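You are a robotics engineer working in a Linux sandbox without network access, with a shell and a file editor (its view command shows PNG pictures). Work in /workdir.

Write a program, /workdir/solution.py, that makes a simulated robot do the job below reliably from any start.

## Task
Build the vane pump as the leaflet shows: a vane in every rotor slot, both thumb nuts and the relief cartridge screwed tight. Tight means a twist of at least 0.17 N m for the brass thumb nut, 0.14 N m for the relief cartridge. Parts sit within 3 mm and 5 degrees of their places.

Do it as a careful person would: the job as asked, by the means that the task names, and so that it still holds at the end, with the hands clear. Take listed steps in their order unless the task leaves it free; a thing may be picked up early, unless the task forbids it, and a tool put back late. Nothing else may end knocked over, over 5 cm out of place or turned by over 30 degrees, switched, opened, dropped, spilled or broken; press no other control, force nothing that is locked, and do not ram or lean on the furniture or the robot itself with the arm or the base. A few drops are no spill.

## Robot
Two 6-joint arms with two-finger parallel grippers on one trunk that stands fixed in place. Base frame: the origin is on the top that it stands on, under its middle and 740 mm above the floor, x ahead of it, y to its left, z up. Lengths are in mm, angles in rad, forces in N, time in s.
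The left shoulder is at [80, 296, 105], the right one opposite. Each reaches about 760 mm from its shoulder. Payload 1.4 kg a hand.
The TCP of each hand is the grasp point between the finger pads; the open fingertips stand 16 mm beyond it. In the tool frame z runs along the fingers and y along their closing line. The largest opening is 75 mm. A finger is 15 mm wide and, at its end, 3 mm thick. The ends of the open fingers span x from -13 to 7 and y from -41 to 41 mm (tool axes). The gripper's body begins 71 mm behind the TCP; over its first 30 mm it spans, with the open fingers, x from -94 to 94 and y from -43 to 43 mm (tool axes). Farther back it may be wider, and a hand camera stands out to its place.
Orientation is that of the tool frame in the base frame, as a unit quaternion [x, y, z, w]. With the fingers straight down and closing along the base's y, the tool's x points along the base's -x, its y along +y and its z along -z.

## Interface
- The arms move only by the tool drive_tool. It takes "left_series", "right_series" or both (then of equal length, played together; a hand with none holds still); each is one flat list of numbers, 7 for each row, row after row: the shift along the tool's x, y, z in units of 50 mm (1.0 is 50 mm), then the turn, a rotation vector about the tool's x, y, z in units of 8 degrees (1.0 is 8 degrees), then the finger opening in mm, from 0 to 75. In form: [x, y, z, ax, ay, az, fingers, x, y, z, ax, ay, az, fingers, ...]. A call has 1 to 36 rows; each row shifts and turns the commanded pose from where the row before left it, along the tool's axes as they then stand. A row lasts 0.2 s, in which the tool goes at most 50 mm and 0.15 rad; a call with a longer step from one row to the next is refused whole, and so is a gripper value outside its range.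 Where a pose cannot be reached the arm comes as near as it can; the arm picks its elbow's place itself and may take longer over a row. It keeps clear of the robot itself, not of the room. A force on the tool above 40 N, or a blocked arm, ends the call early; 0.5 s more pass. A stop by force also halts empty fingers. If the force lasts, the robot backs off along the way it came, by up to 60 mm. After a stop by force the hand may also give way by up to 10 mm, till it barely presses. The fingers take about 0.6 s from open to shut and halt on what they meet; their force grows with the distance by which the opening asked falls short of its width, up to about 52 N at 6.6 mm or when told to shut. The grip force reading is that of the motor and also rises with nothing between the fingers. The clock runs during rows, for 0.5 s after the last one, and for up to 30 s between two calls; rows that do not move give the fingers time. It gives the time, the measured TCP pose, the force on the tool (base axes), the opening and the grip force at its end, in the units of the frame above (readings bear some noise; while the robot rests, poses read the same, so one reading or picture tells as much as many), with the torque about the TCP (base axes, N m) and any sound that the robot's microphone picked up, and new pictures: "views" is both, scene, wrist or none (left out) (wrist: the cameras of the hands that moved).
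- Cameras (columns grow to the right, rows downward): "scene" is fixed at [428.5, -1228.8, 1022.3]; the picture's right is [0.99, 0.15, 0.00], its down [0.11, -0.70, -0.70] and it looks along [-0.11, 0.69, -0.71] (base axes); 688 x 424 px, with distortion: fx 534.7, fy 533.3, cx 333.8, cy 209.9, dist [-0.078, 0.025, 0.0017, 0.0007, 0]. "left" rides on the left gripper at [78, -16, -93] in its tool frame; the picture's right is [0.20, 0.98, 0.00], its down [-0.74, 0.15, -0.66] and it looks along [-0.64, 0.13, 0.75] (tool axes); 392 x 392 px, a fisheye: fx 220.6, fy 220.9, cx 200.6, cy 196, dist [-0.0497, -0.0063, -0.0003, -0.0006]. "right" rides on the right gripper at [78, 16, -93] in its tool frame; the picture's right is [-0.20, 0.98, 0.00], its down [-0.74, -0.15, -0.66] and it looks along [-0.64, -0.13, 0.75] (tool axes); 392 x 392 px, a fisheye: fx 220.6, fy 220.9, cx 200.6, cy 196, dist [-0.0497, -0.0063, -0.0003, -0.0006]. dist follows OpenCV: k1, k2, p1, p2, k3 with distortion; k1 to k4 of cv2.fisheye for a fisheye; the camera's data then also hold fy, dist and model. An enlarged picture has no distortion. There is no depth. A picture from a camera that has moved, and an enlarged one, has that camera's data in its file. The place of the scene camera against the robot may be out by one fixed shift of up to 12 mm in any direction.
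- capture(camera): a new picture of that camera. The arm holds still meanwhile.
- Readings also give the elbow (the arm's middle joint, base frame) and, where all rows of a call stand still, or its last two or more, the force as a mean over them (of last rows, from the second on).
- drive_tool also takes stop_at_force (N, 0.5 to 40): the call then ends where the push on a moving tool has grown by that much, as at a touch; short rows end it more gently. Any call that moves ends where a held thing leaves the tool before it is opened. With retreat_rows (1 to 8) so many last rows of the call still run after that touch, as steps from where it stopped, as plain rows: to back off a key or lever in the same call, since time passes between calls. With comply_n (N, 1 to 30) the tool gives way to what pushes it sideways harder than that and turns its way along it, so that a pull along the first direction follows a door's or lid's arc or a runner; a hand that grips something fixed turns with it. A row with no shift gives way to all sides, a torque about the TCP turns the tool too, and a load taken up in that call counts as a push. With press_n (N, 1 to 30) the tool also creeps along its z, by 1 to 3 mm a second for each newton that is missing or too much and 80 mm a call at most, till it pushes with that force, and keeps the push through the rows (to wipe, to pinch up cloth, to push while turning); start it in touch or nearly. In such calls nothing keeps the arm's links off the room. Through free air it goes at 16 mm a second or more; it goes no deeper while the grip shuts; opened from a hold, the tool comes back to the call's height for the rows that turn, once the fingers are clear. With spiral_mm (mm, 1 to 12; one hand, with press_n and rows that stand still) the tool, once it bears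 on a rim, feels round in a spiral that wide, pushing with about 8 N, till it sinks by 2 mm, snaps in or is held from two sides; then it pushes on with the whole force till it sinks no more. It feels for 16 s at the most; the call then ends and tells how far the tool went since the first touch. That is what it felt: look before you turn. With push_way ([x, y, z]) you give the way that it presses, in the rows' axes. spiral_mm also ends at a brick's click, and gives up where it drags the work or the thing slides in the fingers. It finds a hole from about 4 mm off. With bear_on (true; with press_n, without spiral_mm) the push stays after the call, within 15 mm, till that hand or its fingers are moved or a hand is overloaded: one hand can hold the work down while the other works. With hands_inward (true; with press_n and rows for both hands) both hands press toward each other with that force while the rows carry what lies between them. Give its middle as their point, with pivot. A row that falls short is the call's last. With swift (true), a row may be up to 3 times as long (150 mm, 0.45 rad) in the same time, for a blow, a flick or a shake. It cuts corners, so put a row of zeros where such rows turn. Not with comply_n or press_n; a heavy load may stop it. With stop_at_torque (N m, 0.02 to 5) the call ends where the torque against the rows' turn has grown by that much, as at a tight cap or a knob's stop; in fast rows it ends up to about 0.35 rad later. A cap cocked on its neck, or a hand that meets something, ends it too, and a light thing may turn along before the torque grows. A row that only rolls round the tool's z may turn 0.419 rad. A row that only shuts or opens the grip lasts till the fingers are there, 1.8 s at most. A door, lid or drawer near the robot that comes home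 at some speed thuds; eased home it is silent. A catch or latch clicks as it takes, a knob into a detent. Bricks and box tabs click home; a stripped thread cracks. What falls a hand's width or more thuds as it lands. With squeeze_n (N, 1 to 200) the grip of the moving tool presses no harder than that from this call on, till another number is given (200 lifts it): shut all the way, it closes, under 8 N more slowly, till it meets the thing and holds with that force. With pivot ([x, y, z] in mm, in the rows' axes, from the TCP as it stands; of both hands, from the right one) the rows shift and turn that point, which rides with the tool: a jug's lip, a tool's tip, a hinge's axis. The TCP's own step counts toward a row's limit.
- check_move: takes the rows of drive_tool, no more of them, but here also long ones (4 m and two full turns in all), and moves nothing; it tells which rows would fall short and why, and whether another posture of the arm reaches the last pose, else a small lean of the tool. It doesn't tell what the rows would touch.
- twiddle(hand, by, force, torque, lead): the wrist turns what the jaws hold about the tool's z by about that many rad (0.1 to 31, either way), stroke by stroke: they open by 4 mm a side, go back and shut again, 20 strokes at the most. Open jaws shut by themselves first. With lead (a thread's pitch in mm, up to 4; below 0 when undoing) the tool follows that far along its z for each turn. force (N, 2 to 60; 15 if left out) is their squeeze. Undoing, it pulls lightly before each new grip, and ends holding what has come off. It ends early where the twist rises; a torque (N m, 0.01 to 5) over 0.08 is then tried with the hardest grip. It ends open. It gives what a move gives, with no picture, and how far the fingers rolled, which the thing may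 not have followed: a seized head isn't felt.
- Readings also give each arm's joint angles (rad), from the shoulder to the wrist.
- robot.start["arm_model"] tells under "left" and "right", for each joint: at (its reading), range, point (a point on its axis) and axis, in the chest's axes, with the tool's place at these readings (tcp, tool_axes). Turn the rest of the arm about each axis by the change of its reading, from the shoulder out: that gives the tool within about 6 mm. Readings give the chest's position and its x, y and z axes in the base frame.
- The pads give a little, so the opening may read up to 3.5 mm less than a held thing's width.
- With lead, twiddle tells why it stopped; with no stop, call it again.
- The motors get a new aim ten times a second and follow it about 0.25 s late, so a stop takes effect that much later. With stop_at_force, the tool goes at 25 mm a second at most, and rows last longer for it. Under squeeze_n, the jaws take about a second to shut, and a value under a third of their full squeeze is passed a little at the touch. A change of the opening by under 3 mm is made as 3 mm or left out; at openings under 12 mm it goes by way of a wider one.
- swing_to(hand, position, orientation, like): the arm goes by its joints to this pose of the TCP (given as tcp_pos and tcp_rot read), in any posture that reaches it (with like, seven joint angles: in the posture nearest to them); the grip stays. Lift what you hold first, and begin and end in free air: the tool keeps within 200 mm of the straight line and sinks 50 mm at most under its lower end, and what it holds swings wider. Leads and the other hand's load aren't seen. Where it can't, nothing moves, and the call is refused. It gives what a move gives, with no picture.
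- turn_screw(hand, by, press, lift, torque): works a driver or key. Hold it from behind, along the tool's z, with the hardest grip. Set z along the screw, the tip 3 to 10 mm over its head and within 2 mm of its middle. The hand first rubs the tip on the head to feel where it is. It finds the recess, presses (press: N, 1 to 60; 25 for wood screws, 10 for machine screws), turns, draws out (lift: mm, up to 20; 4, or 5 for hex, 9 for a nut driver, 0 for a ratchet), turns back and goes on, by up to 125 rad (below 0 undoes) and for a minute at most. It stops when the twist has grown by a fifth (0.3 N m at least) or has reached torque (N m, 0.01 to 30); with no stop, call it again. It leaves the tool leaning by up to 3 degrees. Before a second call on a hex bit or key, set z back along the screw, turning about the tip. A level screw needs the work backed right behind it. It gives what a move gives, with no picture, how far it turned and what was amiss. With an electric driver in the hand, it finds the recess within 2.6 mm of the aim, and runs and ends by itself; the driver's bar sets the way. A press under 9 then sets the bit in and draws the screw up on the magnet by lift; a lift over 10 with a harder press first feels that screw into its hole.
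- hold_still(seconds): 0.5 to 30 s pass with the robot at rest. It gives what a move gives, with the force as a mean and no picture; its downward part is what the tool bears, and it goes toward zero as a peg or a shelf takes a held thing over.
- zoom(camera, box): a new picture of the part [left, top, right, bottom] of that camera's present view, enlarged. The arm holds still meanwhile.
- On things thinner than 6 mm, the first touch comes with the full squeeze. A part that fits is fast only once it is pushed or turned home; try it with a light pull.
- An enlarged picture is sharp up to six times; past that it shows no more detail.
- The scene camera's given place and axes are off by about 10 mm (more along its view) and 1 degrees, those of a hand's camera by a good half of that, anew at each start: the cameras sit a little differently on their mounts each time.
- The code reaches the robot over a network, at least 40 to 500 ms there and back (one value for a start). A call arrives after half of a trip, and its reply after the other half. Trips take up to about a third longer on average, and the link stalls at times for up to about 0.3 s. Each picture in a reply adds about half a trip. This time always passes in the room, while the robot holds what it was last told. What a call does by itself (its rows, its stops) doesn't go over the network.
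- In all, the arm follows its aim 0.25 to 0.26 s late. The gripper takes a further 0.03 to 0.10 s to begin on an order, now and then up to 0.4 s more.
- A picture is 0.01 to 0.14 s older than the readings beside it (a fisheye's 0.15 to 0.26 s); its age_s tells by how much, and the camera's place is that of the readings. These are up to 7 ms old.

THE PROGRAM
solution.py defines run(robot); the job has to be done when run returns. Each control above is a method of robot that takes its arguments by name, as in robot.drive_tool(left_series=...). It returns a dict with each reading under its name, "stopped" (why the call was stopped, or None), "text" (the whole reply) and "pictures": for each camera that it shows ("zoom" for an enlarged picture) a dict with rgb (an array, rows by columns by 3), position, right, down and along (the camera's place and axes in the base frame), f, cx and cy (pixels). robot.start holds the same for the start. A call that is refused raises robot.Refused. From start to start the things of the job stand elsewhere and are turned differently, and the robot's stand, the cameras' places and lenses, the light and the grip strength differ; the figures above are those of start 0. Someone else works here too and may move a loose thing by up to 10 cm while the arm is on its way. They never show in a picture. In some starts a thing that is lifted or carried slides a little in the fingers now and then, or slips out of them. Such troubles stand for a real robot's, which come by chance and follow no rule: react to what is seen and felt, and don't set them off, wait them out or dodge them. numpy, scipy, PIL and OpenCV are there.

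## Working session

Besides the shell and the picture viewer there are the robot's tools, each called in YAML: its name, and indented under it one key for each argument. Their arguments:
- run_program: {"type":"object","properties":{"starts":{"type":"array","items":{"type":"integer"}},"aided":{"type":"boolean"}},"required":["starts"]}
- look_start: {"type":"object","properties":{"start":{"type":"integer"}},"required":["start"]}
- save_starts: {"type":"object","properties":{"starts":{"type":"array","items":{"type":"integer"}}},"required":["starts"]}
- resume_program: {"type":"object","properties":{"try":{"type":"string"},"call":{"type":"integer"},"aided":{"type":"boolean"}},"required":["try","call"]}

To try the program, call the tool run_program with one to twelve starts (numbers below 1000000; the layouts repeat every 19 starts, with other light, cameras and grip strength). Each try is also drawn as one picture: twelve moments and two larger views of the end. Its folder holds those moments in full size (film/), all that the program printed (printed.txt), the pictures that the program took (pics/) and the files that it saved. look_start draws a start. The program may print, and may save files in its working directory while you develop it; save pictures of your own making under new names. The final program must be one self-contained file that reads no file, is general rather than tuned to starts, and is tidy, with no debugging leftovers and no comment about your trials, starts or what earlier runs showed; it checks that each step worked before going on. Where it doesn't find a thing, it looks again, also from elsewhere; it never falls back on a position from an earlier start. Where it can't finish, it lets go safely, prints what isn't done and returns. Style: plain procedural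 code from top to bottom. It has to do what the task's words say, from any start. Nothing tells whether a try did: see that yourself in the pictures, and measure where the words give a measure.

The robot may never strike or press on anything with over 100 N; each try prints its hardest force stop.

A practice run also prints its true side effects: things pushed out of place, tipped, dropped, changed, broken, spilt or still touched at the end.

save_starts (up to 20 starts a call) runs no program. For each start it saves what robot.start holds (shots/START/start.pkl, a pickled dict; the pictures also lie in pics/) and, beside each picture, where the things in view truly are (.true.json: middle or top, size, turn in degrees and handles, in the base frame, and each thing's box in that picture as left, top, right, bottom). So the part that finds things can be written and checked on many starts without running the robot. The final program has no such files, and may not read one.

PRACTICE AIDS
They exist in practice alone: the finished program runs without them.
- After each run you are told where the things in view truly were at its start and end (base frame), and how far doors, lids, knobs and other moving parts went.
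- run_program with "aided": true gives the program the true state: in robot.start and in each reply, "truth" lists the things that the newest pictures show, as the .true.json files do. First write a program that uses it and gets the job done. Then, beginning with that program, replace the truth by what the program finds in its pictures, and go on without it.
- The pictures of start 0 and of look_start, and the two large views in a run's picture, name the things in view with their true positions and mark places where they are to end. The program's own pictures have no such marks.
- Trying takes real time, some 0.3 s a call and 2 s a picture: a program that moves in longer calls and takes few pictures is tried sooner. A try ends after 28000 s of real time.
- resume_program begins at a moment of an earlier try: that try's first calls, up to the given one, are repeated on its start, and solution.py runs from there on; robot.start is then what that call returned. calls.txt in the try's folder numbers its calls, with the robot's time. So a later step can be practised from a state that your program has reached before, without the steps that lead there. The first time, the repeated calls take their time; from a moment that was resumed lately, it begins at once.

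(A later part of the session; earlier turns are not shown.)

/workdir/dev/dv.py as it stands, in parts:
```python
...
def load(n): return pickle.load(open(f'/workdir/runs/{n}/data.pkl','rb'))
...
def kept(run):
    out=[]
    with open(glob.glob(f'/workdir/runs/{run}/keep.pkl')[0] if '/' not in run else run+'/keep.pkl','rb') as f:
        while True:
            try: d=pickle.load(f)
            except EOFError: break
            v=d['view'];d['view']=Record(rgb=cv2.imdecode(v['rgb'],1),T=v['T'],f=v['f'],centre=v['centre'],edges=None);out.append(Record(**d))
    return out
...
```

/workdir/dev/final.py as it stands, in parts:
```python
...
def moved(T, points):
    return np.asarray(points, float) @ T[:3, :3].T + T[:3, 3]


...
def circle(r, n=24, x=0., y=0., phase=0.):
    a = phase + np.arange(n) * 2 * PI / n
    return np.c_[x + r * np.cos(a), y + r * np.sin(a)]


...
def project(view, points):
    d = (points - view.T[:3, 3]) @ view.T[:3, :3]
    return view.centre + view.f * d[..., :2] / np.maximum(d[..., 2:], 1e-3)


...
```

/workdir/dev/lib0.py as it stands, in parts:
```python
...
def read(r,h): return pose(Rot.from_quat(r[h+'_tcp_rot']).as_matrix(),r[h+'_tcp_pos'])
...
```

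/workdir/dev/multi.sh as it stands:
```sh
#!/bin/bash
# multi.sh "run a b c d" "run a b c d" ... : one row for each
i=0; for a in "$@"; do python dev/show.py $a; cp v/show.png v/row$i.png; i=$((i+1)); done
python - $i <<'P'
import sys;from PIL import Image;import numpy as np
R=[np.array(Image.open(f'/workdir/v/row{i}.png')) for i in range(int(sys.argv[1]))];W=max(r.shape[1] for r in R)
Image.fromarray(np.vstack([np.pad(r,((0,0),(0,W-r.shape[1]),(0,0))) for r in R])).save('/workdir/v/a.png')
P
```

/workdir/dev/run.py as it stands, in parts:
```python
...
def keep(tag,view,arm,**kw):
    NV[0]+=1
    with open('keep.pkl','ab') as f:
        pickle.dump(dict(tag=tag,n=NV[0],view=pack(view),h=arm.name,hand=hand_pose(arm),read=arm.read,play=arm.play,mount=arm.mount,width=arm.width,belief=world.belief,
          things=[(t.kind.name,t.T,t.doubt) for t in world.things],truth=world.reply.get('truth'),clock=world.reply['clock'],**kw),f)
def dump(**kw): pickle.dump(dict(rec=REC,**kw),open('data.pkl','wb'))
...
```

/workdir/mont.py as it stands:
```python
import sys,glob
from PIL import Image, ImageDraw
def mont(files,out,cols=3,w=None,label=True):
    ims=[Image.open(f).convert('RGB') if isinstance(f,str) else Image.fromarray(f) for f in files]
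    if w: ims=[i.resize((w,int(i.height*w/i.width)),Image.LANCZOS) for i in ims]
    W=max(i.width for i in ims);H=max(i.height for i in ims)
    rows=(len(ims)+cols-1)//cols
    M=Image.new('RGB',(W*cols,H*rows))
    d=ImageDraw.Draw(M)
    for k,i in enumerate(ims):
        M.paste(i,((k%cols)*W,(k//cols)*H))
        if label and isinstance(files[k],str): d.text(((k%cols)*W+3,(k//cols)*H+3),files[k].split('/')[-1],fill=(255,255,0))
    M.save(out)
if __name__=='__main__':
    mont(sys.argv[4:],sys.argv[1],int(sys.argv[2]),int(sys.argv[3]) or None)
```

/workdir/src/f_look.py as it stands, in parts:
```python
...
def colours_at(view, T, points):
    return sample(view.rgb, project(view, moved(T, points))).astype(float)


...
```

```bash
cd /workdir; cat src/h_hand.py
```

```text
# ---------------------------------------------------------------- taking hold and letting go
# A grasp holds G, the tool's pose in the frame of the thing, the thing's width there, and a price.

ASIDES = [(0, 0), (0, 0), *circle(0.7, 4)]  # how far beside its seat a thing is offered at each try


def opening_for(width, spare):
    return min(75., max(13., width + 2 * spare))


def grasps_of(kind, tilts=TILTS, makeshift=False):
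    """Grasps, each with a price for being tilted or off the thing's middle line."""
    grips = kind.makeshift if makeshift else [(rot_z(turn), kind.width) for turn in kind.turns]
    return [Record(G=shift(0, 0, kind.tip + 5.7 * abs(sin(tilt))) @ grip @ DOWN @ rot_y(tilt) @ shift(0, 0, -16),
                   price=0.3 * (tilt != 0) + norm(grip[:2, 3]) / 20
                   + abs(wrap(yaw_of(grip), PI)) * (kind.turns is FLANKS),
                   width=width, seat=None)
            for (grip, width), tilt in product(grips, tilts)]


def strain(arm, poses, least):
    """A price for the postures that these tool poses call for; None if a joint has less than least to spare."""
    price = 0
    for T in poses:
        q = joints_for(arm, T) if T[2, 2] < -0.5 else [np.nan]
        spare = slack(arm, q)
        if spare < least:
            return None
        awkward = 0.1 * abs(q[5]) + 6 * max(0, 0.06 - spare) + max(0, 0.7 - q[2]) + 2 * (PI - tilt_of(T))
        price = max(price, awkward + failures_near(arm, q))
    return price


def cheapest(arm, options, spare, but, least, hover=False):
    """Yields those options in which the arm clears the table, and all else by least, the cheapest first.

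    The fingers are open by spare on each side. With least below zero, a joint may be at its stop.
    """
    priced = [(strain(arm, option.poses, 0.012 if least > 0 else -0.008), option) for option in options]
    rooms = {width: room_for(arm, opening_for(width, spare), but, 0) for width in {option.width for option in options}}
    priced = [(price + option.price, option) for price, option in priced if price is not None]
    for price, option in sorted(priced, key=lambda pair: pair[0]):
        postures = [joints_for(arm, T) for T in option.poses] + [backed(arm, option.poses[0])] * hover
        free = np.min([gaps(arm, q, rooms[option.width]) for q in postures], axis=0)
        if free[0] < min(least, 0.3) or free[1:].min() < least:
            continue
        from_robot = gaps(arm, postures[0], rooms[option.width], 5)[[1, 2, 3, -1]].min()
        if from_robot > 55 or permitted(arm, option.poses[0], opening_for(option.width, spare)):
            yield Record(price=price, G=option.G, width=option.width, seat=option.seat)


def takes(arm, thing, T, grasps):
    """Yields the grasps by which the arm can take the thing when it is at T."""
    T = T if thing.rest is None else levelled(T, thing.rest)
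    options = [Record(**vars(g), poses=[T @ g.G, T @ g.G @ shift(0, 0, -22), shift(0, 0, 14) @ T @ g.G])
               for g in grasps]
    return cheapest(arm, options, 7, [thing, thing.holder], 3, hover=True)


def puts(arm, thing, seats, rise, grasps, least=0.5):
    """Yields the grasps and seats for which the arm can lower the thing from rise onto the seat."""
    heights = [shift(0, 0, h) for h in np.linspace(thing.kind.drop, rise, 3)]
    options = [Record(G=g.G, price=g.price, width=g.width, seat=seat, poses=[H @ seat @ g.G for H in heights])
               for g, seat in product(grasps, seats)]
    return cheapest(arm, options, 4, [thing] + things_of(HOLDER) * (thing.kind is VANE), least)


def present_grasp(arm):
    return Record(G=inv(arm.held.in_hand), width=arm.held.gripped + 1, price=0)


def park(arm):
    """Draws the arm in and turns it away from the other."""
    for swing in (0.5, 0.9, 0.1, 1.3):
        q = tucked(arm.side * swing)
        if distance(q, true_joints(arm)) < 25:
            return
        if gaps(arm, q, room_for(arm)).min() > MARGIN and route(arm, q) is not None:
            return travel(arm, q)


def pick(arm, thing, grasp):
    """Takes the thing by the grasp and lifts it."""
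    name, G = thing.kind.name, grasp.G
    anchor(arm)
    arm.failures.append(joints_for(arm, thing.T @ G))
    travel(arm, backed(arm, thing.T @ G), opening_for(grasp.width, 7))
    before = thing.T
    sight_below(arm, thing)
    if norm((thing.T - before)[:2, 3]) > 9 and not any(takes(arm, thing, thing.T, [grasp])):
        raise Trouble('the %s lies otherwise than it seemed' % name)
    T = thing.T @ G
    line(arm, T @ shift(0, 0, -22), 12)
    line(arm, shift(0, 0, 2) @ T, 7, start=T @ shift(0, 0, -22))
    sight_or_lose(arm, thing, 4, 0.04)
    T = thing.T @ G
    if settle(arm, joints_for(arm, T), (0, 0, 14), (1.3, 0.9, 0.025, 0.025)) > 3:
        raise Trouble('the fingers did not get round the ' + name)
    set_grip(arm, 0, squeeze_n=200)
    in_hand = inv(hand_pose(arm)) @ thing.T
    note('picked', name, twist(in_hand @ G), 'width', arm.width, world.reply[arm.name + '_gripper_force'])
    least = min(thing.kind.width, grasp.width)  # a thing that is gripped askew may turn in line
    width = np.clip(arm.width + 1, least, grasp.width)
    if abs(arm.width + 1 - width) > min(2 + width / 12, 0.5 * width):
        thing.doubt = 15.
        raise Trouble('the fingers did not close on the ' + name)
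    arm.held, thing.gripped, thing.in_hand, thing.holder = thing, arm.width, shift(0, -in_hand[1, 3]) @ in_hand, None
    if thing.rest is None:
        line(arm, shift(0, 0, thing.kind.entry + 10) @ T, 5)
    else:
        line(arm, shift(0, 0, 14) @ T, 5)
        line(arm, tool_pose(arm, backed(arm, T, 12)), 15)
    sight_held(arm, known=False, least=0.2)
    arm.failures.pop()


def release(arm):
    """Notes that the held thing is no longer in the hand, and returns it."""
    thing, arm.held = arm.held, None
    thing.T, thing.in_hand = hand_pose(arm) @ thing.in_hand, None
    return thing


def lift(arm, rise):
    line(arm, tool_pose(arm, raised(arm, true_joints(arm), rise)), 8)


def let_go(arm, rise):
    """Opens the fingers a little and draws them up and away."""
    width = release(arm).gripped + 1
    send(arm, [arm.read + arm.bias])
    set_grip(arm, opening_for(width, 4))
    lift(arm, rise)


def height_over(arm, seat):
    return (hand_pose(arm) @ arm.held.in_hand)[2, 3] - seat[2, 3]


def dip_step(arm, q, depth):
    """The step from the joint angles q that lowers the held thing by depth.

    The shoulder does it alone, which leaves the thing in line; close to the base the wrist has to help.
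    """
    frames = link_poses(arm, q)
    point = (frames[6] @ arm.held.in_hand @ arm.held.kind.turned)[:3, 3]
    J = np.array([np.cross(F[:3, 1], point - F[:3, 3]) for F in (frames[1], frames[3])]).T
    steep = norm(J[:2, 0]) < -0.55 * J[2, 0]
    shoulder, wrist = (-depth / J[2, 0], 0) if steep else np.linalg.lstsq(J, -depth * UP, rcond=None)[0]
    return np.array([0, shoulder, 0, wrist, 0, 0])


def dip(arm, depth):
    return nudge(arm, dip_step(arm, true_joints(arm), depth), rows=4)


def dip_till_borne(arm, seat):
    stalls = 0
    while stalls < 2 and (before := height_over(arm, seat)) > -7:
        dip(arm, 6 + 3 * stalls)
        stalls = stalls + 1 if before - height_over(arm, seat) < 2.5 else 0
        note('dip', before, height_over(arm, seat), world.reply[arm.name + '_contact_force'])


def lower_to(arm, seat, height, step=5.):
    """Moves the held thing straight up or down to that height over its seat."""
    tool = seat @ inv(arm.held.in_hand)
    line(arm, shift(0, 0, height) @ tool, step, start=shift(0, 0, height_over(arm, seat)) @ tool)


def carry_over(arm, seat, height):
    arm.held.holder = None
    travel(arm, joints_for(arm, shift(0, 0, height) @ seat @ inv(arm.held.in_hand)))


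def line_up(arm, seat, height, gap):
    """Brings the held thing to where a dip by gap leaves it so high over its seat.

    A leaning hand aims a little short, as its soft wrist lets the thing slide forward from a rim, but not back.
    """
    T = shift(0, 0, height) @ seat @ inv(arm.held.in_hand)
    q = joints_for(arm, shift(*-0.7 * T[:2, 2]) @ T)
    if slack(arm, q) < -0.015:
        raise Trouble('the seat of the %s is out of reach' % arm.held.kind.name)
    q -= dip_step(arm, q, gap)
    if distance(q, true_joints(arm)) > 9:
        line(arm, tool_pose(arm, q), 5)
    return settle(arm, q, (arm.held.in_hand @ arm.held.kind.turned)[:3, 3], arm.held.kind.tolerance)


def sight_seat(arm, holder, S):
    """Measures anew where the place S of the holder's frame is, from higher up if need be."""
    for _ in range(3):
        if sight_pump(arm) if holder is world.pump else sight_thing(arm, holder, 5):
            return holder.T @ S
        lift(arm, 20)
    raise Trouble('the %s does not show' % holder.kind.name)


def offer(arm, holder, S, entry, aside=(0, 0)):
    """Lines the held thing up so far beside the holder's seat S and dips it past the height entry. Returns the seat."""
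    arm.held.holder, arm.held.seat = holder, S
    for _ in range(4):
        sight_held(arm)
        seat, before = sight_seat(arm, holder, S), arm.read
        miss = line_up(arm, shift(*aside) @ seat, entry - 0.7, 4.2)
        note('lined', 'miss %.1f' % miss, twist(inv(seat) @ hand_pose(arm) @ arm.held.in_hand), 'moved %.1f' % distance(before, arm.read))
        if distance(before, arm.read) < 1.5:
            break
    if miss > 4:
        raise Trouble('the %s does not come in line with its seat' % arm.held.kind.name)
    dip(arm, height_over(arm, seat) - entry + 6)
    note('dipped', twist(inv(seat) @ hand_pose(arm) @ arm.held.in_hand), 'entry', entry, world.reply[arm.name + '_contact_force'])
    return seat


def insert(arm, holder, S, entry, depth, aside):
    """Brings the held thing into its seat, from the height entry down to depth.

    Tells whether it has gone in. If not, it is lifted again.
    """
    seat, last = offer(arm, holder, S, entry, aside), entry - 0.5
    while depth + 2.3 < (height := height_over(arm, seat)) < last - 1:
        if entry - depth < 11:
            dip(arm, height - depth + 1.5)
        else:
            lower_to(arm, seat, max(height - 15, depth - 1.5))
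        note('lowered', twist(inv(seat) @ hand_pose(arm) @ arm.held.in_hand), world.reply[arm.name + '_contact_force'])
        last = height
    if height > depth + 2.3:
        lower_to(arm, seat, entry + 9)
    return height <= depth + 2.3


def set_down(arm, seat):
    """Puts the held thing on the table, or a vane into a pocket of the holder."""
    thing = arm.held
    carry_over(arm, seat, 30)
    if thing.kind is VANE:
        holder = things_of(HOLDER)[0]
        S = inv(holder.T) @ seat
        if not any(insert(arm, holder, S, 8, 0, aside) for aside in ASIDES[1:]):
            raise Trouble('the vane does not go into a pocket')
    else:
        sight_held(arm, least=0)
        lower_to(arm, seat, 8, 8)
        dip_till_borne(arm, seat)
    note('set down', twist(inv(seat) @ hand_pose(arm) @ thing.in_hand))
    let_go(arm, 30)
    thing.rest, thing.doubt, thing.seen_by = seat[2, 3], 3., arm


def free_seats(arm, thing):
    """Yields, for each free place that is well within this arm's reach, the ways the thing may stand there."""
    if thing.kind is VANE:
        for holder, S in product(things_of(HOLDER), IN_POCKET):
            if all(norm((holder.T @ S - vane.T)[:3, 3]) > 15 or vane is arm.held for vane in things_of(VANE)):
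                yield [holder.T @ S, holder.T @ S @ rot_z(PI)]
        return
    planes = room_for(arm, but=[thing]).planes
    yaws = np.arange(0, 2 * PI, PI / 4 if thing.kind.period < PI else PI / 8)
    for r, a in product((300, 260, 340, 220, 380, 420), np.arange(80, -50, -10) * DEG):
        spot = np.r_[arm.base[:2] + r * np.array([cos(a), -arm.side * sin(a)]), thing.kind.rest]
        if (spot @ planes[:3] + planes[3]).reshape(-1, len(BEARINGS)).max(1)[1:].min() > thing.kind.radius + 25:
            yield [shift(*spot) @ rot_z(yaw) for yaw in yaws]


def put_back(arm):
    """Sets the held thing down at a free place nearby."""
    thing, here = arm.held, hand_pose(arm)[:2, 3]
    for seats in sorted(free_seats(arm, thing), key=lambda seats: norm(seats[0][:2, 3] - here)):
        for put in puts(arm, thing, seats, 30, [present_grasp(arm)], -1):
            if route(arm, joints_for(arm, shift(0, 0, 30) @ put.seat @ put.G)) is not None:
                return set_down(arm, put.seat)
    raise Trouble('there is no place to put the %s down' % thing.kind.name)
```

```bash
cd /workdir; bash dev/multi.sh "045_start168 125r 137 138r 143r"; cat src/f_look.py
```

```text
# ---------------------------------------------------------------- taking pictures

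def lens_pixels(lens, rays):
    """Where rays (x / z, y / z) fall in a camera's own, distorted picture."""
    K = np.array([[lens['f'], 0, lens['cx']], [0, lens['fy'], lens['cy']], [0, 0, 1]])
    rays = np.array(rays, float).reshape(1, -1, 2)
    if lens['model'] == 'fisheye':
        return cv2.fisheye.distortPoints(rays, K, np.array(lens['dist'], float))[0]
    points = np.c_[rays[0], np.ones(rays.shape[1])]
    return cv2.projectPoints(points, np.zeros(3), np.zeros(3), K, np.array(lens['dist'], float))[0][:, 0]


def lens_rays(lens, pixels):
    K = np.array([[lens['f'], 0, lens['cx']], [0, lens['fy'], lens['cy']], [0, 0, 1]])
    undistort = cv2.fisheye.undistortPoints if lens['model'] == 'fisheye' else cv2.undistortPoints
    return undistort(np.array(pixels, float).reshape(1, -1, 2), K, np.array(lens['dist'], float)).reshape(-1, 2)


def enlarge(name, lens, camera, points):
    """An enlarged picture of just that part of a camera's view in which the points lie."""
    d = moved(inv(camera), points)
    rays = (d[:, :2] / np.maximum(d[:, 2:], 1)).clip(-1.9, 1.9)
    middle, half = (rays.min(0) + rays.max(0)) / 2, np.maximum(np.ptp(rays, axis=0) / 2, 0.05)
    if lens['model'] == 'fisheye':
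        half = half.max()
    wanted = np.r_[middle - half, middle + half]
    last = np.array(lens['rgb'].shape[1::-1]) - 1.
    box = lens_pixels(lens, wanted).ravel()
    for _ in range(40):
        box = np.r_[box[:2].clip(0, last - 20), box[2:].clip(20, last)]
        got = lens_rays(lens, box[[[0, 1], [2, 1], [2, 3], [0, 3]]])
        box = box + 0.6 * lens['f'] * (np.arctan(wanted) - np.arctan(np.r_[got.min(0), got.max(0)]))
    low = box[:2].clip(0, last - 20)
    box = np.r_[low, box[2:].clip(low + 20, last)]
    reply = world.robot.zoom(camera=name, box=[float(x) for x in box])
    return make_view(reply['pictures']['zoom'], camera)


def look(arm, points, hand=None):
    """A picture of the points by the hand's camera; hand is the tool's pose in the points' frame."""
    return enlarge(arm.name, arm.lens, (hand_pose(arm) if hand is None else hand) @ arm.mount, points)


def box_points(T, size):
    return moved(T, np.array(list(product((-0.5, 0.5), repeat=3))) * size)


def calibrate_mount(arm):
    """Finds where the hand's camera truly sits from the outlines of the fingers at two openings."""
    sights = []
    for opening in (25, 75):
        send(arm, [arm.aim] * 3, grip=opening)
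        fingers = fingers_shape(arm.width)
        for y in (0,) if opening < 50 else (-42, 42):
            view = look(arm, box_points(shift(0, y, -5), (10, 55, 60)), np.eye(4))
            sights.append((view, fingers, ()))
    spread = (8, 5, 8, 0.006, 0.006, 0.006)
    along = arm.mount[:3, 2]
    fits = [fit(sights, shift(*(depth * along)), spread, (30, 20, 14, 10, 7, 5, 3, 2, 1.3, 0.9), np.eye(4))
            for depth in (0, 10, -10)]
    best = max(fits, key=lambda f: f.score)
    if best.score > 0.4:
        arm.mount = inv(best.T) @ arm.mount


# ---------------------------------------------------------------- learning the arms' errors
# world.belief holds the pump's x, y and yaw, then nine errors for each arm. Each sight of the pump,
# or of a thing that stands level on the table, corrects it.

USUAL_ERRORS = [0, -0.015, 0.005, 0, 0, 0, 0.001, 0, 0.005]
ERROR_SPREAD = [0.01, 0.018, 0.025, 0.055, 0.028, 0.048, 0.001, 0.004, 0.004]
MODEL_NOISE = np.diag([0.5, 0.5, 0.5, 0.003, 0.003, 0.003]) ** 2


def pump_pose(belief=None):
    x, y, yaw = (world.belief if belief is None else belief)[:3]
    return shift(x, y) @ rot_z(yaw)


def levelled(T, z=0.):
    return shift(*T[:2, 3], z) @ rot_z(yaw_of(T))


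def believe(belief, covariance):
    world.belief, world.belief_cov = belief, covariance
    for arm in world.arms:
        arm.base = base_for(arm)


def learn(arm, found, expected, rows=range(6)):
    """Corrects the belief by a fit made from the arm's present pose; expected(belief, T) is where the thing is."""
    in_hand, rows = inv(hand_pose(arm)) @ found.T, list(rows)
    if any(n >= len(rows) and distance(q, arm.read) < 60 for n, q in arm.lessons):
        return True

    def miss(belief):
        T = hand_pose(arm, belief) @ in_hand
        return twist(inv(expected(belief, T)) @ T)[rows]

    belief, P = world.belief, world.belief_cov
    noise = (4 * found.cov + MODEL_NOISE)[np.ix_(rows, rows)]
    for _ in range(3):
        now = miss(belief)
        H = np.array([(miss(belief + 1e-5 * e) - now) / 1e-5 for e in np.eye(len(belief))]).T
        surprise = now + H @ (world.belief - belief)
        weight = inv(H @ P @ H.T + noise)
        belief = world.belief - P @ H.T @ weight @ surprise
    if surprise @ weight @ surprise > 12 * len(rows):
        return False
    believe(belief, P - P @ H.T @ weight @ H @ P)
    found.T = hand_pose(arm) @ in_hand
    arm.lessons.append((len(rows), arm.read))
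    return True


# ---------------------------------------------------------------- looking at things

def new_thing(kind, T, doubt):
    """doubt is how far (mm) the thing may be from T. A thing in a holder has its seat in the holder's frame."""
    thing = Record(kind=kind, T=T, doubt=doubt, rest=T[2, 3], in_hand=None, holder=None, seat=None, fitted=False,
                   seen_by=None)
    world.things.append(thing)
    return thing


def things_of(kind):
    return [thing for thing in world.things if thing.kind.name == kind.name]


def seen_at(arm, thing, T, doubt=0.):
    thing.T, thing.doubt, thing.seen_by = T, doubt, arm
    for other in world.things:
        if other.holder is thing:
            seen_at(arm, other, T @ other.seat, doubt)


def vanes_in(thing):
    """The vanes that stand in the thing, if it is their holder."""
    return [vane for vane in things_of(VANE)
            if thing in things_of(HOLDER) and vane.holder is thing and vane.in_hand is None]


def screens_for(arm, thing=None):
    """The shapes that may hide the thing from the hand's camera."""
    hand = hand_pose(arm)
    if arm.held is not None:
        arm.held.T = hand @ arm.held.in_hand
    others = [t for t in world.things if t not in (thing, *vanes_in(thing)) and t.kind is not COVER and t.doubt < 12]
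    screens = [placed(hand, fingers_shape(arm.width))]
    for other in others:  # the ring's solid has no bore, so it is kept below the top of the rotor in it
        over = max(0., (other.T - thing.T)[2, 3]) if other.kind is RING and thing in fitted(ROTOR) else 0.
        screens.append(placed(shift(0, 0, -2.5 * other.fitted - over) @ other.T, unmarked(other.kind.shape)))
    return screens


def points_of(thing, grow=0.):
    corners = corners_of(thing.kind.shape)
    return moved(thing.T, np.vstack([corners + grow * way for way in np.r_[np.eye(3), -np.eye(3)]]))


def view_joints(arm, point, away, lean=0., side=0., roll=0.):
    """The joint angles from which the camera sees the point from so far away, if they are free."""
    in_tool = arm.mount[:3, 3] + away * unit(np.array([-0.5, 0.1 * arm.side, 0.86]))
    turn = rot_z(bearing_of(arm, point)) @ rot_y(-lean) @ rot_x(side) @ rot_z(roll)
    T = shift(*point) @ turn @ DOWN @ shift(*-in_tool)
    q = joints_for(arm, T)
    if slack(arm, q) < 0.01 + arm.doubt / 300 or failures_near(arm, q):
        return None
    if gaps(arm, q, room_for(arm, 75)).min() < MARGIN:
        return None
    tall = [placed(t.T, unmarked(t.kind.shape)) for t in world.things
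            if t.kind is LEAFLET or t.kind is PUMP and norm(point[:2] - t.T[:2, 3]) > 60]
    return None if hidden((T @ arm.mount)[:3, 3], np.array([point]), joined(MAST, *tall).solids)[0] else q


def go_to_view(arm, point, away, rolls=(0, 0.8, -0.8, 1.6, -1.6)):
    """Brings the camera to about so far from the point, as upright as it can. Tells whether it could."""
    for farther, lean, roll in product((1, 1.2, 0.8, 1.5, 0.65, 1.9, 2.4), (0, 0.15, 0.3, 0.5, 0.7), rolls):
        q = view_joints(arm, point, away * farther, lean, 0, roll)
        if q is not None and route(arm, q) is not None:
            travel(arm, q)
            set_grip(arm, 75)
            return True
    return False


def merit(found, length):
    """The score of a fit, less if not so long a stretch of its edges shows."""
    return found.score * min(found.length / length, 1)


def best_fit(sights, starts, spread, widths=(5, 3, 2, 1.3, 0.9, 0.7), length=1.):
    return max((fit(sights, T, spread, widths) for T in starts), key=lambda found: merit(found, length))


def sight_pump(arm):
    """Measures where the pump is against the hand, and learns from it. Tells whether it was seen."""
    pump = world.pump
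    pump.T = pump_pose()
    view = look(arm, points_of(pump, 3 + min(pump.doubt + arm.doubt, 25)))
    screens = screens_for(arm, pump)
    sights, T = [(view, PUMP.shape, screens)], pump_pose()
    found = fit(sights, T, (4, 4, 4, 0.03, 0.03, 0.03), (8, 5, 3, 2, 1.3, 0.9, 0.7))
    if found.score < 0.33 or arm.doubt > 3:
        starts = [U for z in (0, -arm.doubt / 3, arm.doubt / 3)
                  for _, U in search(view, PUMP.shape, shift(0, 0, z) @ T, 15 + pump.doubt + arm.doubt,
                                     np.arange(-3, 4) * 2.5 * DEG, 1.5, screens, 1)]
        found = best_fit(sights, starts + [found.T], (10, 10, 15, 0.06, 0.06, 0.06),
                         (14, 10, 7, 5, 3, 2, 1.3, 0.9, 0.7))
    note('pump', arm, view, found, T)
    if found.score < 0.25 or not learn(arm, found, lambda belief, T: pump_pose(belief)):
        return False
    seen_at(arm, pump, found.T)
    arm.doubt /= 3
    return True


def colours_at(view, T, points):
    return sample(view.rgb, project(view, moved(T, points))).astype(float)


def vane_shows(view, T, in_pocket):
    """Whether the picture is brick red where the top of a vane at T would be. By a pocket, a dark red will do."""
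    red, green, blue = np.median(colours_at(view, T, list(product((-4, -2, 0, 2, 4), (-0.7, 0, 0.7), (23.5,)))), axis=0)
    note('red', red - 2 * green + blue, (red + 4) / (green + 4))
    return red + 4 > 1.17 * (green + 4) if in_pocket else red - 2 * green + blue > 10


def sight_thing(arm, thing, radius=10., turn=0.1, view=None):
    """Measures a thing that stands level on the table or in its holder. Tells whether it is there."""
    if thing in vanes_in(thing.holder):
        view = look(arm, points_of(thing, 38))
        return sight_thing(arm, thing.holder, radius, turn / 2, view) and vane_shows(view, thing.T, True)
    kind, T = thing.kind, levelled(thing.T, thing.T[2, 3] if thing.seen_by is arm or thing.rest is None else thing.rest)
    view = view or look(arm, points_of(thing, radius))
    shape = joined(kind.shape, *[placed(vane.seat, VANE.shape) for vane in vanes_in(thing)])
    screens = screens_for(arm, thing)
    grain = max(0.3, 1.5 * norm(view.T[:3, 3] - T[:3, 3]) / view.f)
    steps = int(min(turn, kind.period / 2) * kind.radius / (2 * grain))
    turns = np.arange(-steps, steps + 1) * 2 * grain / kind.radius
    starts = [U @ spin for _, U in search(view, shape, T, radius, turns, grain, screens, 2) for spin in kind.spins]
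    spread = (3, 3, 2.5, 0.1 if kind.rolls else 0.012, 0.012, 0.1)
    found = best_fit([(view, shape, screens)], starts, spread, (7, 5, 3, 2, 1.3, 0.9, 0.7))
    note(kind.name, arm, view, found, thing.T)
    if found.score < min(0.22, 0.035 * radius):  # between the fingers, a thing lies in the hand's shadow
        return False
    if kind.rolls:
        own = found.T @ kind.turned
        found.T = own @ rot_z(np.arctan(own[2, 1] / own[2, 0])) @ inv(kind.turned)
    found.T = found.T @ rot_z(kind.period * round(wrap(yaw_of(T) - yaw_of(found.T)) / kind.period))
    if thing.rest is not None:
        learn(arm, found, lambda belief, T: levelled(T, thing.rest), (2, 4) if kind.rolls else (2, 3, 4))
    seen_at(arm, thing, found.T, max(0., (norm((view.T - T)[:3, 3]) - 220) / 35))
    for twin in things_of(kind):
        if twin is not thing and twin.holder is None and norm((twin.T - thing.T)[:3, 3]) < kind.radius + twin.doubt:
            world.things.remove(twin)
    return True


def lose(thing):
    """Forgets a thing and what it holds, so that it is looked for again."""
    world.things = [other for other in world.things if thing not in (other, other.holder)]
    world.last_seen[thing.kind.name] = thing.T[:3, 3] * [1, 1, 0]
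    if thing.holder is not None and thing.holder.kind is HOLDER:
        thing.holder.doubt = 10.


def sight_or_lose(arm, thing, radius, turn=0.1):
    if not sight_thing(arm, thing, radius, turn):
        if not thing.fitted:
            lose(thing)
        raise Trouble('the %s is not where it was' % thing.kind.name)


def sight_below(arm, thing):
    """Measures a thing that the hand hovers over, looking farther round if it is not in its place."""
    if not sight_thing(arm, thing, 8 + thing.doubt):
        sight_or_lose(arm, thing, 35)


def holds(arm):
    """Whether the thing that was taken still keeps the fingers apart."""
    return arm.width > 0.5 * arm.held.gripped


def sight_held(arm, known=True, least=0.1):
    """Measures how the held thing sits in the fingers; the fit has to score at least least.

    If that is known, it is taken to sit as before or to have slid down, unless another pose fits clearly better.
    """
    if not holds(arm):
        raise Trouble('the %s has slipped out' % arm.held.kind.name)
    thing, hand = arm.held, hand_pose(arm)
    thing.T = hand @ thing.in_hand
    pads = hand @ shift(0, 0, 12) @ rot_y(np.arctan2(-hand[2, 0], -hand[2, 2]))
    view = look(arm, points_of(thing, 5))
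    fingers = [placed(hand, fingers_shape(arm.width))]
    sights = [[(view, placed(inv(pads) @ thing.T @ spin, thing.kind.shape), fingers)] for spin in thing.kind.spins]
    widths, spread = (10, 7, 5, 3, 2, 1.3, 0.9, 0.7), (1.5, 0.5, 1.5, 0.015, 0.06, 0.03)
    length = 0.75 * fit(sights[0], pads, spread, (0.7,)).length + 1
    fits = [(0., best_fit(sight, [pads @ shift(x, 0, x) for x in (0, 1.5, -1.5)], spread, widths, length))
            for sight in sights]
    for sight, z in product(sights if known else (), (0, 2, 4, 6)):
        fits.append((0.06 if z else 0.08, fit(sight, pads @ shift(0, 0, z), (0.1, 0.1, 0.7, 0.002, 0.004, 0.002))))
    if max(found.score for _, found in fits) < 0.3 or abs(arm.width - thing.gripped) > 2:
        far = [pads @ shift(x, 0, z) @ rot_y(a) for x, z, a in product((-4, 0, 4), (0, 4, 8), (-0.2, 0, 0.2))]
        far += [pads @ rot_z(a) for a in (-0.36, -0.18, 0.18, 0.36) if thing.kind is not VANE]
        rough = best_fit(sights[0], far, (3, 0.5, 3, 0.06, 0.15, 0.1), (20, 14) + widths, length)
        fits += [(-0.08, fit(sight, rough.T, spread, widths)) for sight in sights]
    found = max(fits, key=lambda pair: pair[0] + merit(pair[1], length))[1]
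    T = found.T @ inv(pads) @ thing.T
    note('held ' + thing.kind.name, arm, view, Record(T=T, score=found.score, length=found.length), thing.T)
    if found.score < least:
        raise Trouble('the %s does not sit in the fingers as it should' % thing.kind.name)
    thing.T, thing.in_hand, thing.gripped = T, inv(hand) @ T, arm.width


def calibrate_arm(arm):
    """Looks at the pump from several sides."""
    middle = moved(world.pump.T, (20, 0, 40))
    for away, side, roll in ((300, 0, 0), (260, 0, 1.1), (250, 0.2, -1.1), (240, -0.2, 0.3),
                             (235, 0, 1.9), (235, 0, -1.9)):
        q = next((q for lean in (0, 0.15, 0.3, 0.5, 0.7) for far in (1, 1.3)
                  if (q := view_joints(arm, middle, away * far, lean, side, roll)) is not None), None)
        if q is not None and route(arm, q) is not None:
            travel(arm, q)
            sight_pump(arm)
    if arm.doubt > 10:
        raise Trouble('the %s camera does not see the pump' % arm.name)


def note(*_):
    pass
```

View /workdir/v/a.png

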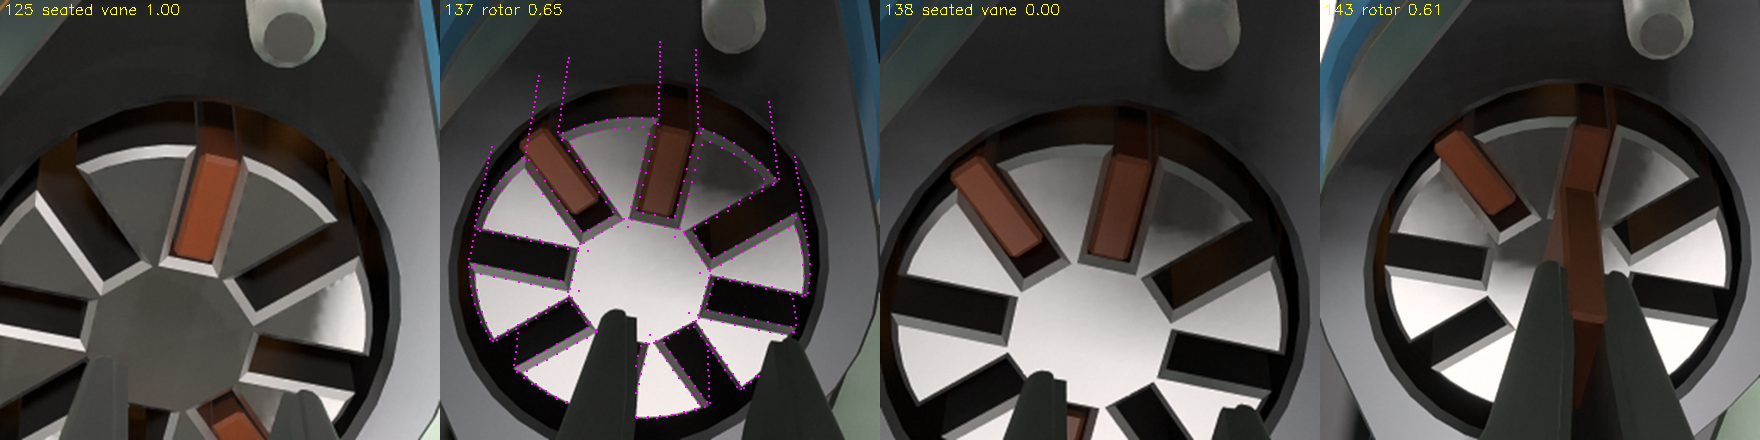

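```bash
cd /workdir; cat > dev/t59.py <<'E'
exec(open('/workdir/dev/dv.py').read())
from PIL import Image
K={k.n:k for k in kept('045_start168')};ims=[]
for n in (114,125,138):
    k=K[n];pts=list(product((-4, -2, 0, 2, 4), (-0.7, 0, 0.7), (23.5,)))
    c=colours_at(k.view,k.T0,pts);print(n,np.median(c,axis=0),k.view.rgb.shape, k.T0[:3,3])
    im=k.view.rgb.copy()
    for u in project(k.view,moved(k.T0,pts)): cv2.circle(im,tuple(int(x) for x in u),1,(0,255,0),-1)
    ims.append(cv2.resize(im,(500,500)))
Image.fromarray(np.hstack(ims)).save('v/a.png')
E
python dev/t59.py; grep -n "red" runs/045_start168/log.txt | head
```

```text
114 [137.  76.  55.] (392, 392, 3) [377.27 189.25  51.96]
125 [136.  68.  41.] (392, 392, 3) [366.28 163.39  51.63]
138 [63. 44. 32.] (392, 392, 3) [386.56 185.48  52.5 ]
82: 247.6 lowered [ 0.68 -0.94 31.65  0.    0.   -0.  ] [-0.8, -1.3, -1.4]
83: 249.2 lowered [ 0.66 -0.99 16.54 -0.01 -0.   -0.  ] [0.1, 0.2, -0.3]
84: 250.7 lowered [ 0.49 -1.73  3.25 -0.01 -0.    0.  ] [1.4, 0.5, -0.6]
85: 251.7 lowered [-0.18 -1.56  0.7  -0.01 -0.   -0.  ] [-0.8, 0.4, 0.5]
107: 318.1 lowered [ 0.35  0.04  1.93 -0.   -0.    0.  ] [1.2, -1.7, -1.0]
128: 390.0 lowered [-0.13  0.52 19.96 -0.01 -0.    0.  ] [2.1, 0.2, -2.2]
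129: 391.4 lowered [-0.17  1.46  2.33 -0.   -0.   -0.01] [3.2, -1.1, -2.5]
130: 392.4 lowered [-0.36  1.5   0.37  0.    0.    0.  ] [4.7, -3.5, -1.7]
156: 453.9 lowered [ 0.37  0.44 15.2   0.03 -0.01  0.  ] [-2.9, 0.7, 0.2]
176: 493.9 lowered [-0.51  0.64 13.89 -0.03 -0.01  0.01] [-2.8, 0.9, -0.3]
```

View /workdir/v/a.png

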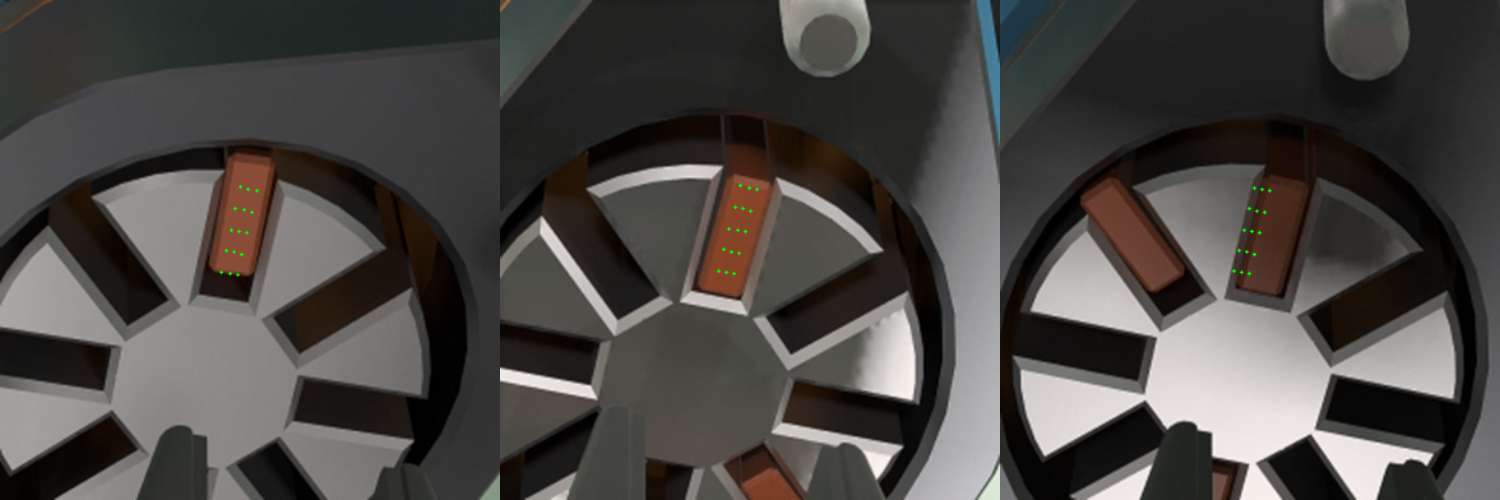

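```bash
cd /workdir; cat src/k_run.py; grep -n "IN_SLOT\|IN_POCKET\|^VANE\|^ROTOR\|^RING" src/b_shapes.py; sed -n 60,191p src/b_shapes.py
```

```text
# ---------------------------------------------------------------- the job

def look_round():
    """Finds the pump, chooses the arm that builds it, and finds the parts."""
    if not world.things:
        find_pump_and_leaflet()
    world.main, world.helper = arms_by_nearness(world.pump.T[:3, 3])
    make_way(world.main)
    sight_leaflet(world.main)
    kinds = [kind for kind, *_ in SOUGHT]
    for arm in (world.main, world.helper):
        if any(map(missing, kinds)):
            make_way(arm)
            survey(arm, kinds)


def free_hand(arm):
    """After trouble: empties the hand without dropping anything, and draws it clear."""
    anchor(arm)
    thing = arm.held
    if thing is None:
        if arm.grip == 0:
            set_grip(arm, arm.width + 14)
        if hand_pose(arm)[2, 3] < 140:
            lift(arm, 35)
        return
    if thing.holder is not None and holds(arm):
        seat = thing.holder.T @ thing.seat
        lower_to(arm, seat, thing.kind.entry + 12)
        if height_over(arm, seat) > thing.kind.entry + 4:
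            thing.holder = None
    if thing.holder is not None and thing.holder.kind is not HOLDER:
        leave_on_seat()
    elif holds(arm):
        put_back(arm)
    else:
        lose(release(arm))
        lift(arm, 35)


def attempt(step, *arguments):
    """Does a step, and does it again after trouble. Tells whether it worked."""
    for again in range(7):
        try:
            for arm in world.arms if again else ():
                free_hand(arm)
            step(*arguments)
            return True
        except (Trouble, world.robot.Refused, ValueError) as trouble:
            note('TROUBLE', trouble)
            print('Trouble: %s.' % trouble)
    return False


def withdraw():
    for arm in world.arms:
        free_hand(arm)
    for arm in world.arms:
        park(arm)


def lay_down():
    """The last resort: lowers what a hand still holds till it is borne, and lets it go there."""
    for arm in world.arms:
        if arm.held is not None:
            anchor(arm)
            dip_till_borne(arm, shift(0, 0, arm.held.kind.rest))
            let_go(arm, 35)


STEPS = [('getting the arms ready', ready_arms),
         ('finding the parts', look_round),
         ('port plate', stack, PLATE, BODY_TOP),
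         ('rotor', stack, ROTOR, PLATE_TOP),
         ('cam ring', stack, RING, PLATE_TOP),
         *[('vane %d' % number, fit_vane, number) for number in range(1, 9)],
         ('cover', stack, COVER, RING_TOP),
         ('first thumb nut', fit_nut, -STUD_X),
         ('second thumb nut', fit_nut, STUD_X),
         ('relief cartridge', fit_cartridge)]


def run(robot):
    prepare(robot)
    to_do = list(STEPS)
    while to_do and attempt(*to_do[0][1:]):
        to_do.pop(0)
    if not attempt(withdraw):
        attempt(lay_down)
    print('Not done: %s.' % ', '.join(name for name, *_ in to_do) if to_do else 'The pump is built.')
10:RING_TOP = PLATE_TOP + 24
13:IN_SLOT = [rot_z(k * PI / 4) @ shift(15.5) for k in range(8)]
14:IN_POCKET = [shift(x, y, 4) @ rot_z(PI / 2) for x, y in POCKETS]
170:ROTOR = kind_of('rotor', rotor_shape(), PI / 4, weight=1.8, tip=8., turns=(np.arange(8) + 0.5) * PI / 4, width=42,
172:RING = kind_of('cam ring', ring_shape(), PI, weight=3.7, tip=7., turns=FLANKS, width=60, makeshift=OFF_MIDDLE,
174:VANE = kind_of('vane', vane_shape(), PI, weight=0., tip=15., turns=(0, PI), width=4, entry=24., drop=14., proud=5.,
    return joined(capped(lambda i: lozenge(-i), 0, 24, 0.5), stud_holes(24),
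                  hole(bore * [26.5, 23.1], bore * [25.5, 22.1], 24, 1))


def cover_shape():
    sleeves = [mark(circle(r / np.cos(PI / 12), 12, x, phase=PI / 12), 12.05)
               for r in (5, 6) for x in (-STUD_X, STUD_X)]
    return joined(prism(lozenge(0), 0, 12), *sleeves)


def rotor_shape():
    def land(inset):
        half, r = 2.29 + inset, 21 - inset
        a = np.linspace(-1, 1, 4) * (PI / 8 - np.arcsin(half / r))
        return np.r_[[[half / sin(PI / 8), 0]], r * np.c_[np.cos(a), np.sin(a)]]

    hub = capped(lambda i: circle((9 - i) / cos(PI / 8), 8, phase=PI / 8), 0, 24, 0.82, 1.5)
    shape = joined(hub, *[placed(rot_z((k + 0.5) * PI / 4), capped(land, 0, 24, 0.82, 1.5)) for k in range(8)])
    shape.edges = shape.edges[shape.edges[:, 2] > 0.5]
    return shape


def vane_shape():
    return bevelled(lambda i: np.r_[rectangle(11 - 2 * i, 3), rectangle(10, 4 - 2 * i)], 0, 24, 0.5, 1.5)


def holder_shape():
    pockets = [hole(rectangle(6.4, 13.6, x, y), rectangle(4.8, 12, x, y), 12, 0.8, 1.5) for x, y in POCKETS]
    return joined(prism(rectangle(160, 70), 0, 12, 4), *pockets)


def block_shape():
    return joined(prism(rectangle(50, 50), 0, 18, 3), mark(circle(7.5), 18))


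def nut_shape():
    return joined(knurled(12.5, 11.84, 24, 2.94, 13, 0.34), bevelled(lambda i: circle(8.72 - i), 0, 2.9, 0.43),
                  hole(circle(3.79, 16), circle(3.35, 16), 13.05, 0.44), placed(rot_x(PI), mark(circle(4.1, 16), 0.05)))


def cartridge_shape():
    return joined(bevelled(lambda i: circle(6 - i), 0, 19, 1.23), band(5.95, 5.52), band(5.95, 6.53),
                  unmarked(prism(circle(10), 16, 24)), knurled(13, 12.27, 20, 23.94, 41.94, 0.5))


def leaflet_shape():
    """The frame is in the middle of the sheet's lower edge, with x to the reader's right."""
    prints = [mark(rectangle(137, 68, 100.5, 46), 0.05, step=10), mark(rectangle(400, 88, 0, 227), 0.05, step=14)]
    sheet = joined(prism(rectangle(420, 302, 0, 151), -2, 0, 10), *prints)
    return joined(placed(rot_x(60.8 * DEG), sheet), prism(rectangle(420, 200, 0, 101), 0, 2, 10))


# Cuts through a finger: z, x of the front, y of the pad, y of the outer face, x of the back.
FINGER = np.array([(16, 5.3, 0, 2.2, -5.7), (14.44, 5.1, 0, 3.12, -7.5), (1.85, 5.05, 0.05, 5.37, -18.8),
                   (-11.47, 5.3, 0.84, 7.6, -30.9), (-40, 5.5, 2.25, 19.36, -53.8), (-64, 5.5, 3, 25, -75)])


def fingers_shape(opening):
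    """Both fingers in the tool frame; only their outlines count as edges."""
    bits = []
    for side, k in product((-1, 1), range(len(FINGER) - 1)):
        bit = solid(*[((np.array([[front, pad], [front, outer], [back, pad + 1], [back, pad]]) + [0, opening / 2])
                       * [1, side], z) for z, front, pad, outer, back in FINGER[k:k + 2]], step=1.5)
        e = bit.edges
        e[:, 12] = 0
        bit.edges = e[((abs(e[:, 5]) > 1e-3) | (e[:, 2] > 15)) & (e[:, 2] > -40)]
        bits.append(bit)
    return joined(*bits)


TILTS = np.array([0, 10, -10, 20, -20, 28, -28, 35, -35, 40, -40, 44, -44]) * DEG


def kind_of(name, shape, period=2 * PI, **more):
    """A kind of thing. It looks the same after a turn by period; blocks are the corners of its bulk."""
    usual = dict(name=name, shape=shape, period=period, blocks=[corners_of(shape)], rest=0., spins=[np.eye(4)],
                 radius=norm(corners_of(shape)[:, :2], axis=1).max(), upright=None, turned=np.eye(4), rolls=False,
                 makeshift=(), tilts=TILTS, tolerance=(0.6, 1.8, 0.02, 0.014), drop=0., proud=3., tight=0.)
    return Record(**{**usual, **more})


def lying(kind, angle, middle, **more):
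    """The same kind of thing, tipped by angle about its y at the height middle."""
    turned = rot_y(angle) @ shift(0, 0, -middle)
    shape, rolls = placed(turned, kind.shape), angle < PI
    usual = {name: vars(kind)[name] for name in ('weight', 'width', 'tolerance', 'entry', 'drop')}
    return kind_of(kind.name, shape, 2 * PI if rolls else kind.period, upright=kind, turned=turned, rolls=rolls,
                   rest=-shape.edges[:, 2].min(), spins=[turned @ spin @ inv(turned) for spin in kind.spins],
                   turns=(0, PI), **{**usual, **more})


PUMP = kind_of('pump body', pump_shape())
PUMP.blocks = [corners for _, corners in PUMP.shape.solids if corners[:, 2].max() > 11 or np.ptp(corners[:, 0]) > 50]
LEAFLET = kind_of('leaflet', leaflet_shape())
HOLDER = kind_of('vane holder', holder_shape(), PI)
HOLDER.blocks = [corners_of(joined(HOLDER.shape, prism(rectangle(124, 51), 12, 28)))]
BLOCK = kind_of('cartridge holder', block_shape(), PI / 2)

# A part weighs weight (N). It is gripped with the fingertips at the height tip of its frame, closing
# along its y turned by one of turns, where it is width wide; makeshift are further grips (pose in its
# frame, width) that only serve to move it on the bench. spins are turns that shift its teeth. It begins
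# to go on at the height entry over its seat, lined up within tolerance (sideways, in height, in tilt and
# in turn). It is let go at the height drop, and then stands no more than proud over its seat. If it has
# a thread, it is tight at the twist tight (N m).
FLANKS = np.array([0, 11.25, -11.25, 22.5, -22.5, 180, 191.25, 168.75, 202.5, 157.5]) * DEG
OFF_MIDDLE = [(rot_z(turn * DEG) @ shift(x), 60) for x in (-14, 14) for turn in (0, 28, -28, 180, 208, 152)]
ASKEW = ([(rot_z(turn * DEG), 31) for turn in (22, -22, 202, 158)]
         + [(shift(-12) @ rot_z(turn * DEG), 44) for turn in (75, 90, 105, -75, -90, -105)])
PLATE = kind_of('port plate', plate_shape(), PI, weight=2.4, tip=2., turns=FLANKS, width=60, makeshift=OFF_MIDDLE,
                entry=STUD_TOP - BODY_TOP)
ROTOR = kind_of('rotor', rotor_shape(), PI / 4, weight=1.8, tip=8., turns=(np.arange(8) + 0.5) * PI / 4, width=42,
                entry=SHAFT_TOP - PLATE_TOP)
RING = kind_of('cam ring', ring_shape(), PI, weight=3.7, tip=7., turns=FLANKS, width=60, makeshift=OFF_MIDDLE,
               entry=STUD_TOP - PLATE_TOP)
VANE = kind_of('vane', vane_shape(), PI, weight=0., tip=15., turns=(0, PI), width=4, entry=24., drop=14., proud=5.,
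               makeshift=[(rot_z(a), 11) for a in (-PI / 2, PI / 2)], tilts=TILTS[:7],
               tolerance=(0.55, 1.8, 0.02, 0.03))
COVER = kind_of('cover', cover_shape(), PI, weight=0.6, tip=3., turns=FLANKS, width=60, makeshift=OFF_MIDDLE,
                entry=STUD_TOP - RING_TOP)
NUT = kind_of('thumb nut', nut_shape(), PI / 12, weight=0.4, tip=3.5, turns=np.arange(12) * PI / 6, width=25,
              spins=[rot_z(a * DEG) for a in (0, 5, -5)], entry=STUD_TOP - COVER_TOP, drop=7., proud=10.,
              tight=0.17, tilts=(0,), tolerance=(0.6, 1.8, 0.02, 0.1))
CARTRIDGE = kind_of('relief cartridge', cartridge_shape(), PI / 10, weight=0.8, tip=28., turns=np.arange(10) * PI / 5,
                    width=26, spins=[rot_z(a * DEG) for a in (0, 6, -6)], entry=PORT_TOP - PORT_FOOT, drop=6.,
                    proud=8.5, tight=0.14, tolerance=(0.7, 1.8, 0.02, 0.1))
LYING_CARTRIDGE = lying(CARTRIDGE, PI / 2, 33, tip=-7., makeshift=ASKEW)

# A thing that has fallen may lie in further ways. From those in UPSET it can't be fitted.
UPSET = [lying(NUT, PI / 2, 6.5, tip=-7., drop=0., makeshift=[(rot_z(a), 13) for a in (-PI / 2, PI / 2)]),
         lying(NUT, PI, 13, tip=1.5, drop=0., makeshift=[(rot_z(a), 25) for a in NUT.turns]),
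         lying(CARTRIDGE, PI, 42, tip=3., drop=0., makeshift=[(rot_z(a), 26) for a in CARTRIDGE.turns])]
FALLEN = UPSET + [lying(CARTRIDGE, 73.3 * DEG, 33, tip=-7., makeshift=ASKEW)]
```

```bash
cd /workdir; cat > dev/t60.py <<'E'
exec(open('/workdir/dev/dv.py').read())
import os
out=[]
for d in sorted(glob.glob('runs/0[34]*_start*')):
    run=os.path.basename(d)
    if not os.path.exists(d+'/keep.pkl') or int(run[:3])<33: continue
    prev=None
    with open(d+'/keep.pkl','rb') as f:
        while True:
            try: k=pickle.load(f)
            except Exception: break
            if k['tag']=='seated vane':
                out.append((run,prev,k))
            prev=k
pickle.dump(out,open('dev/seated.pkl','wb'));print(len(out))
E
python dev/t60.py
```

```text
371
```

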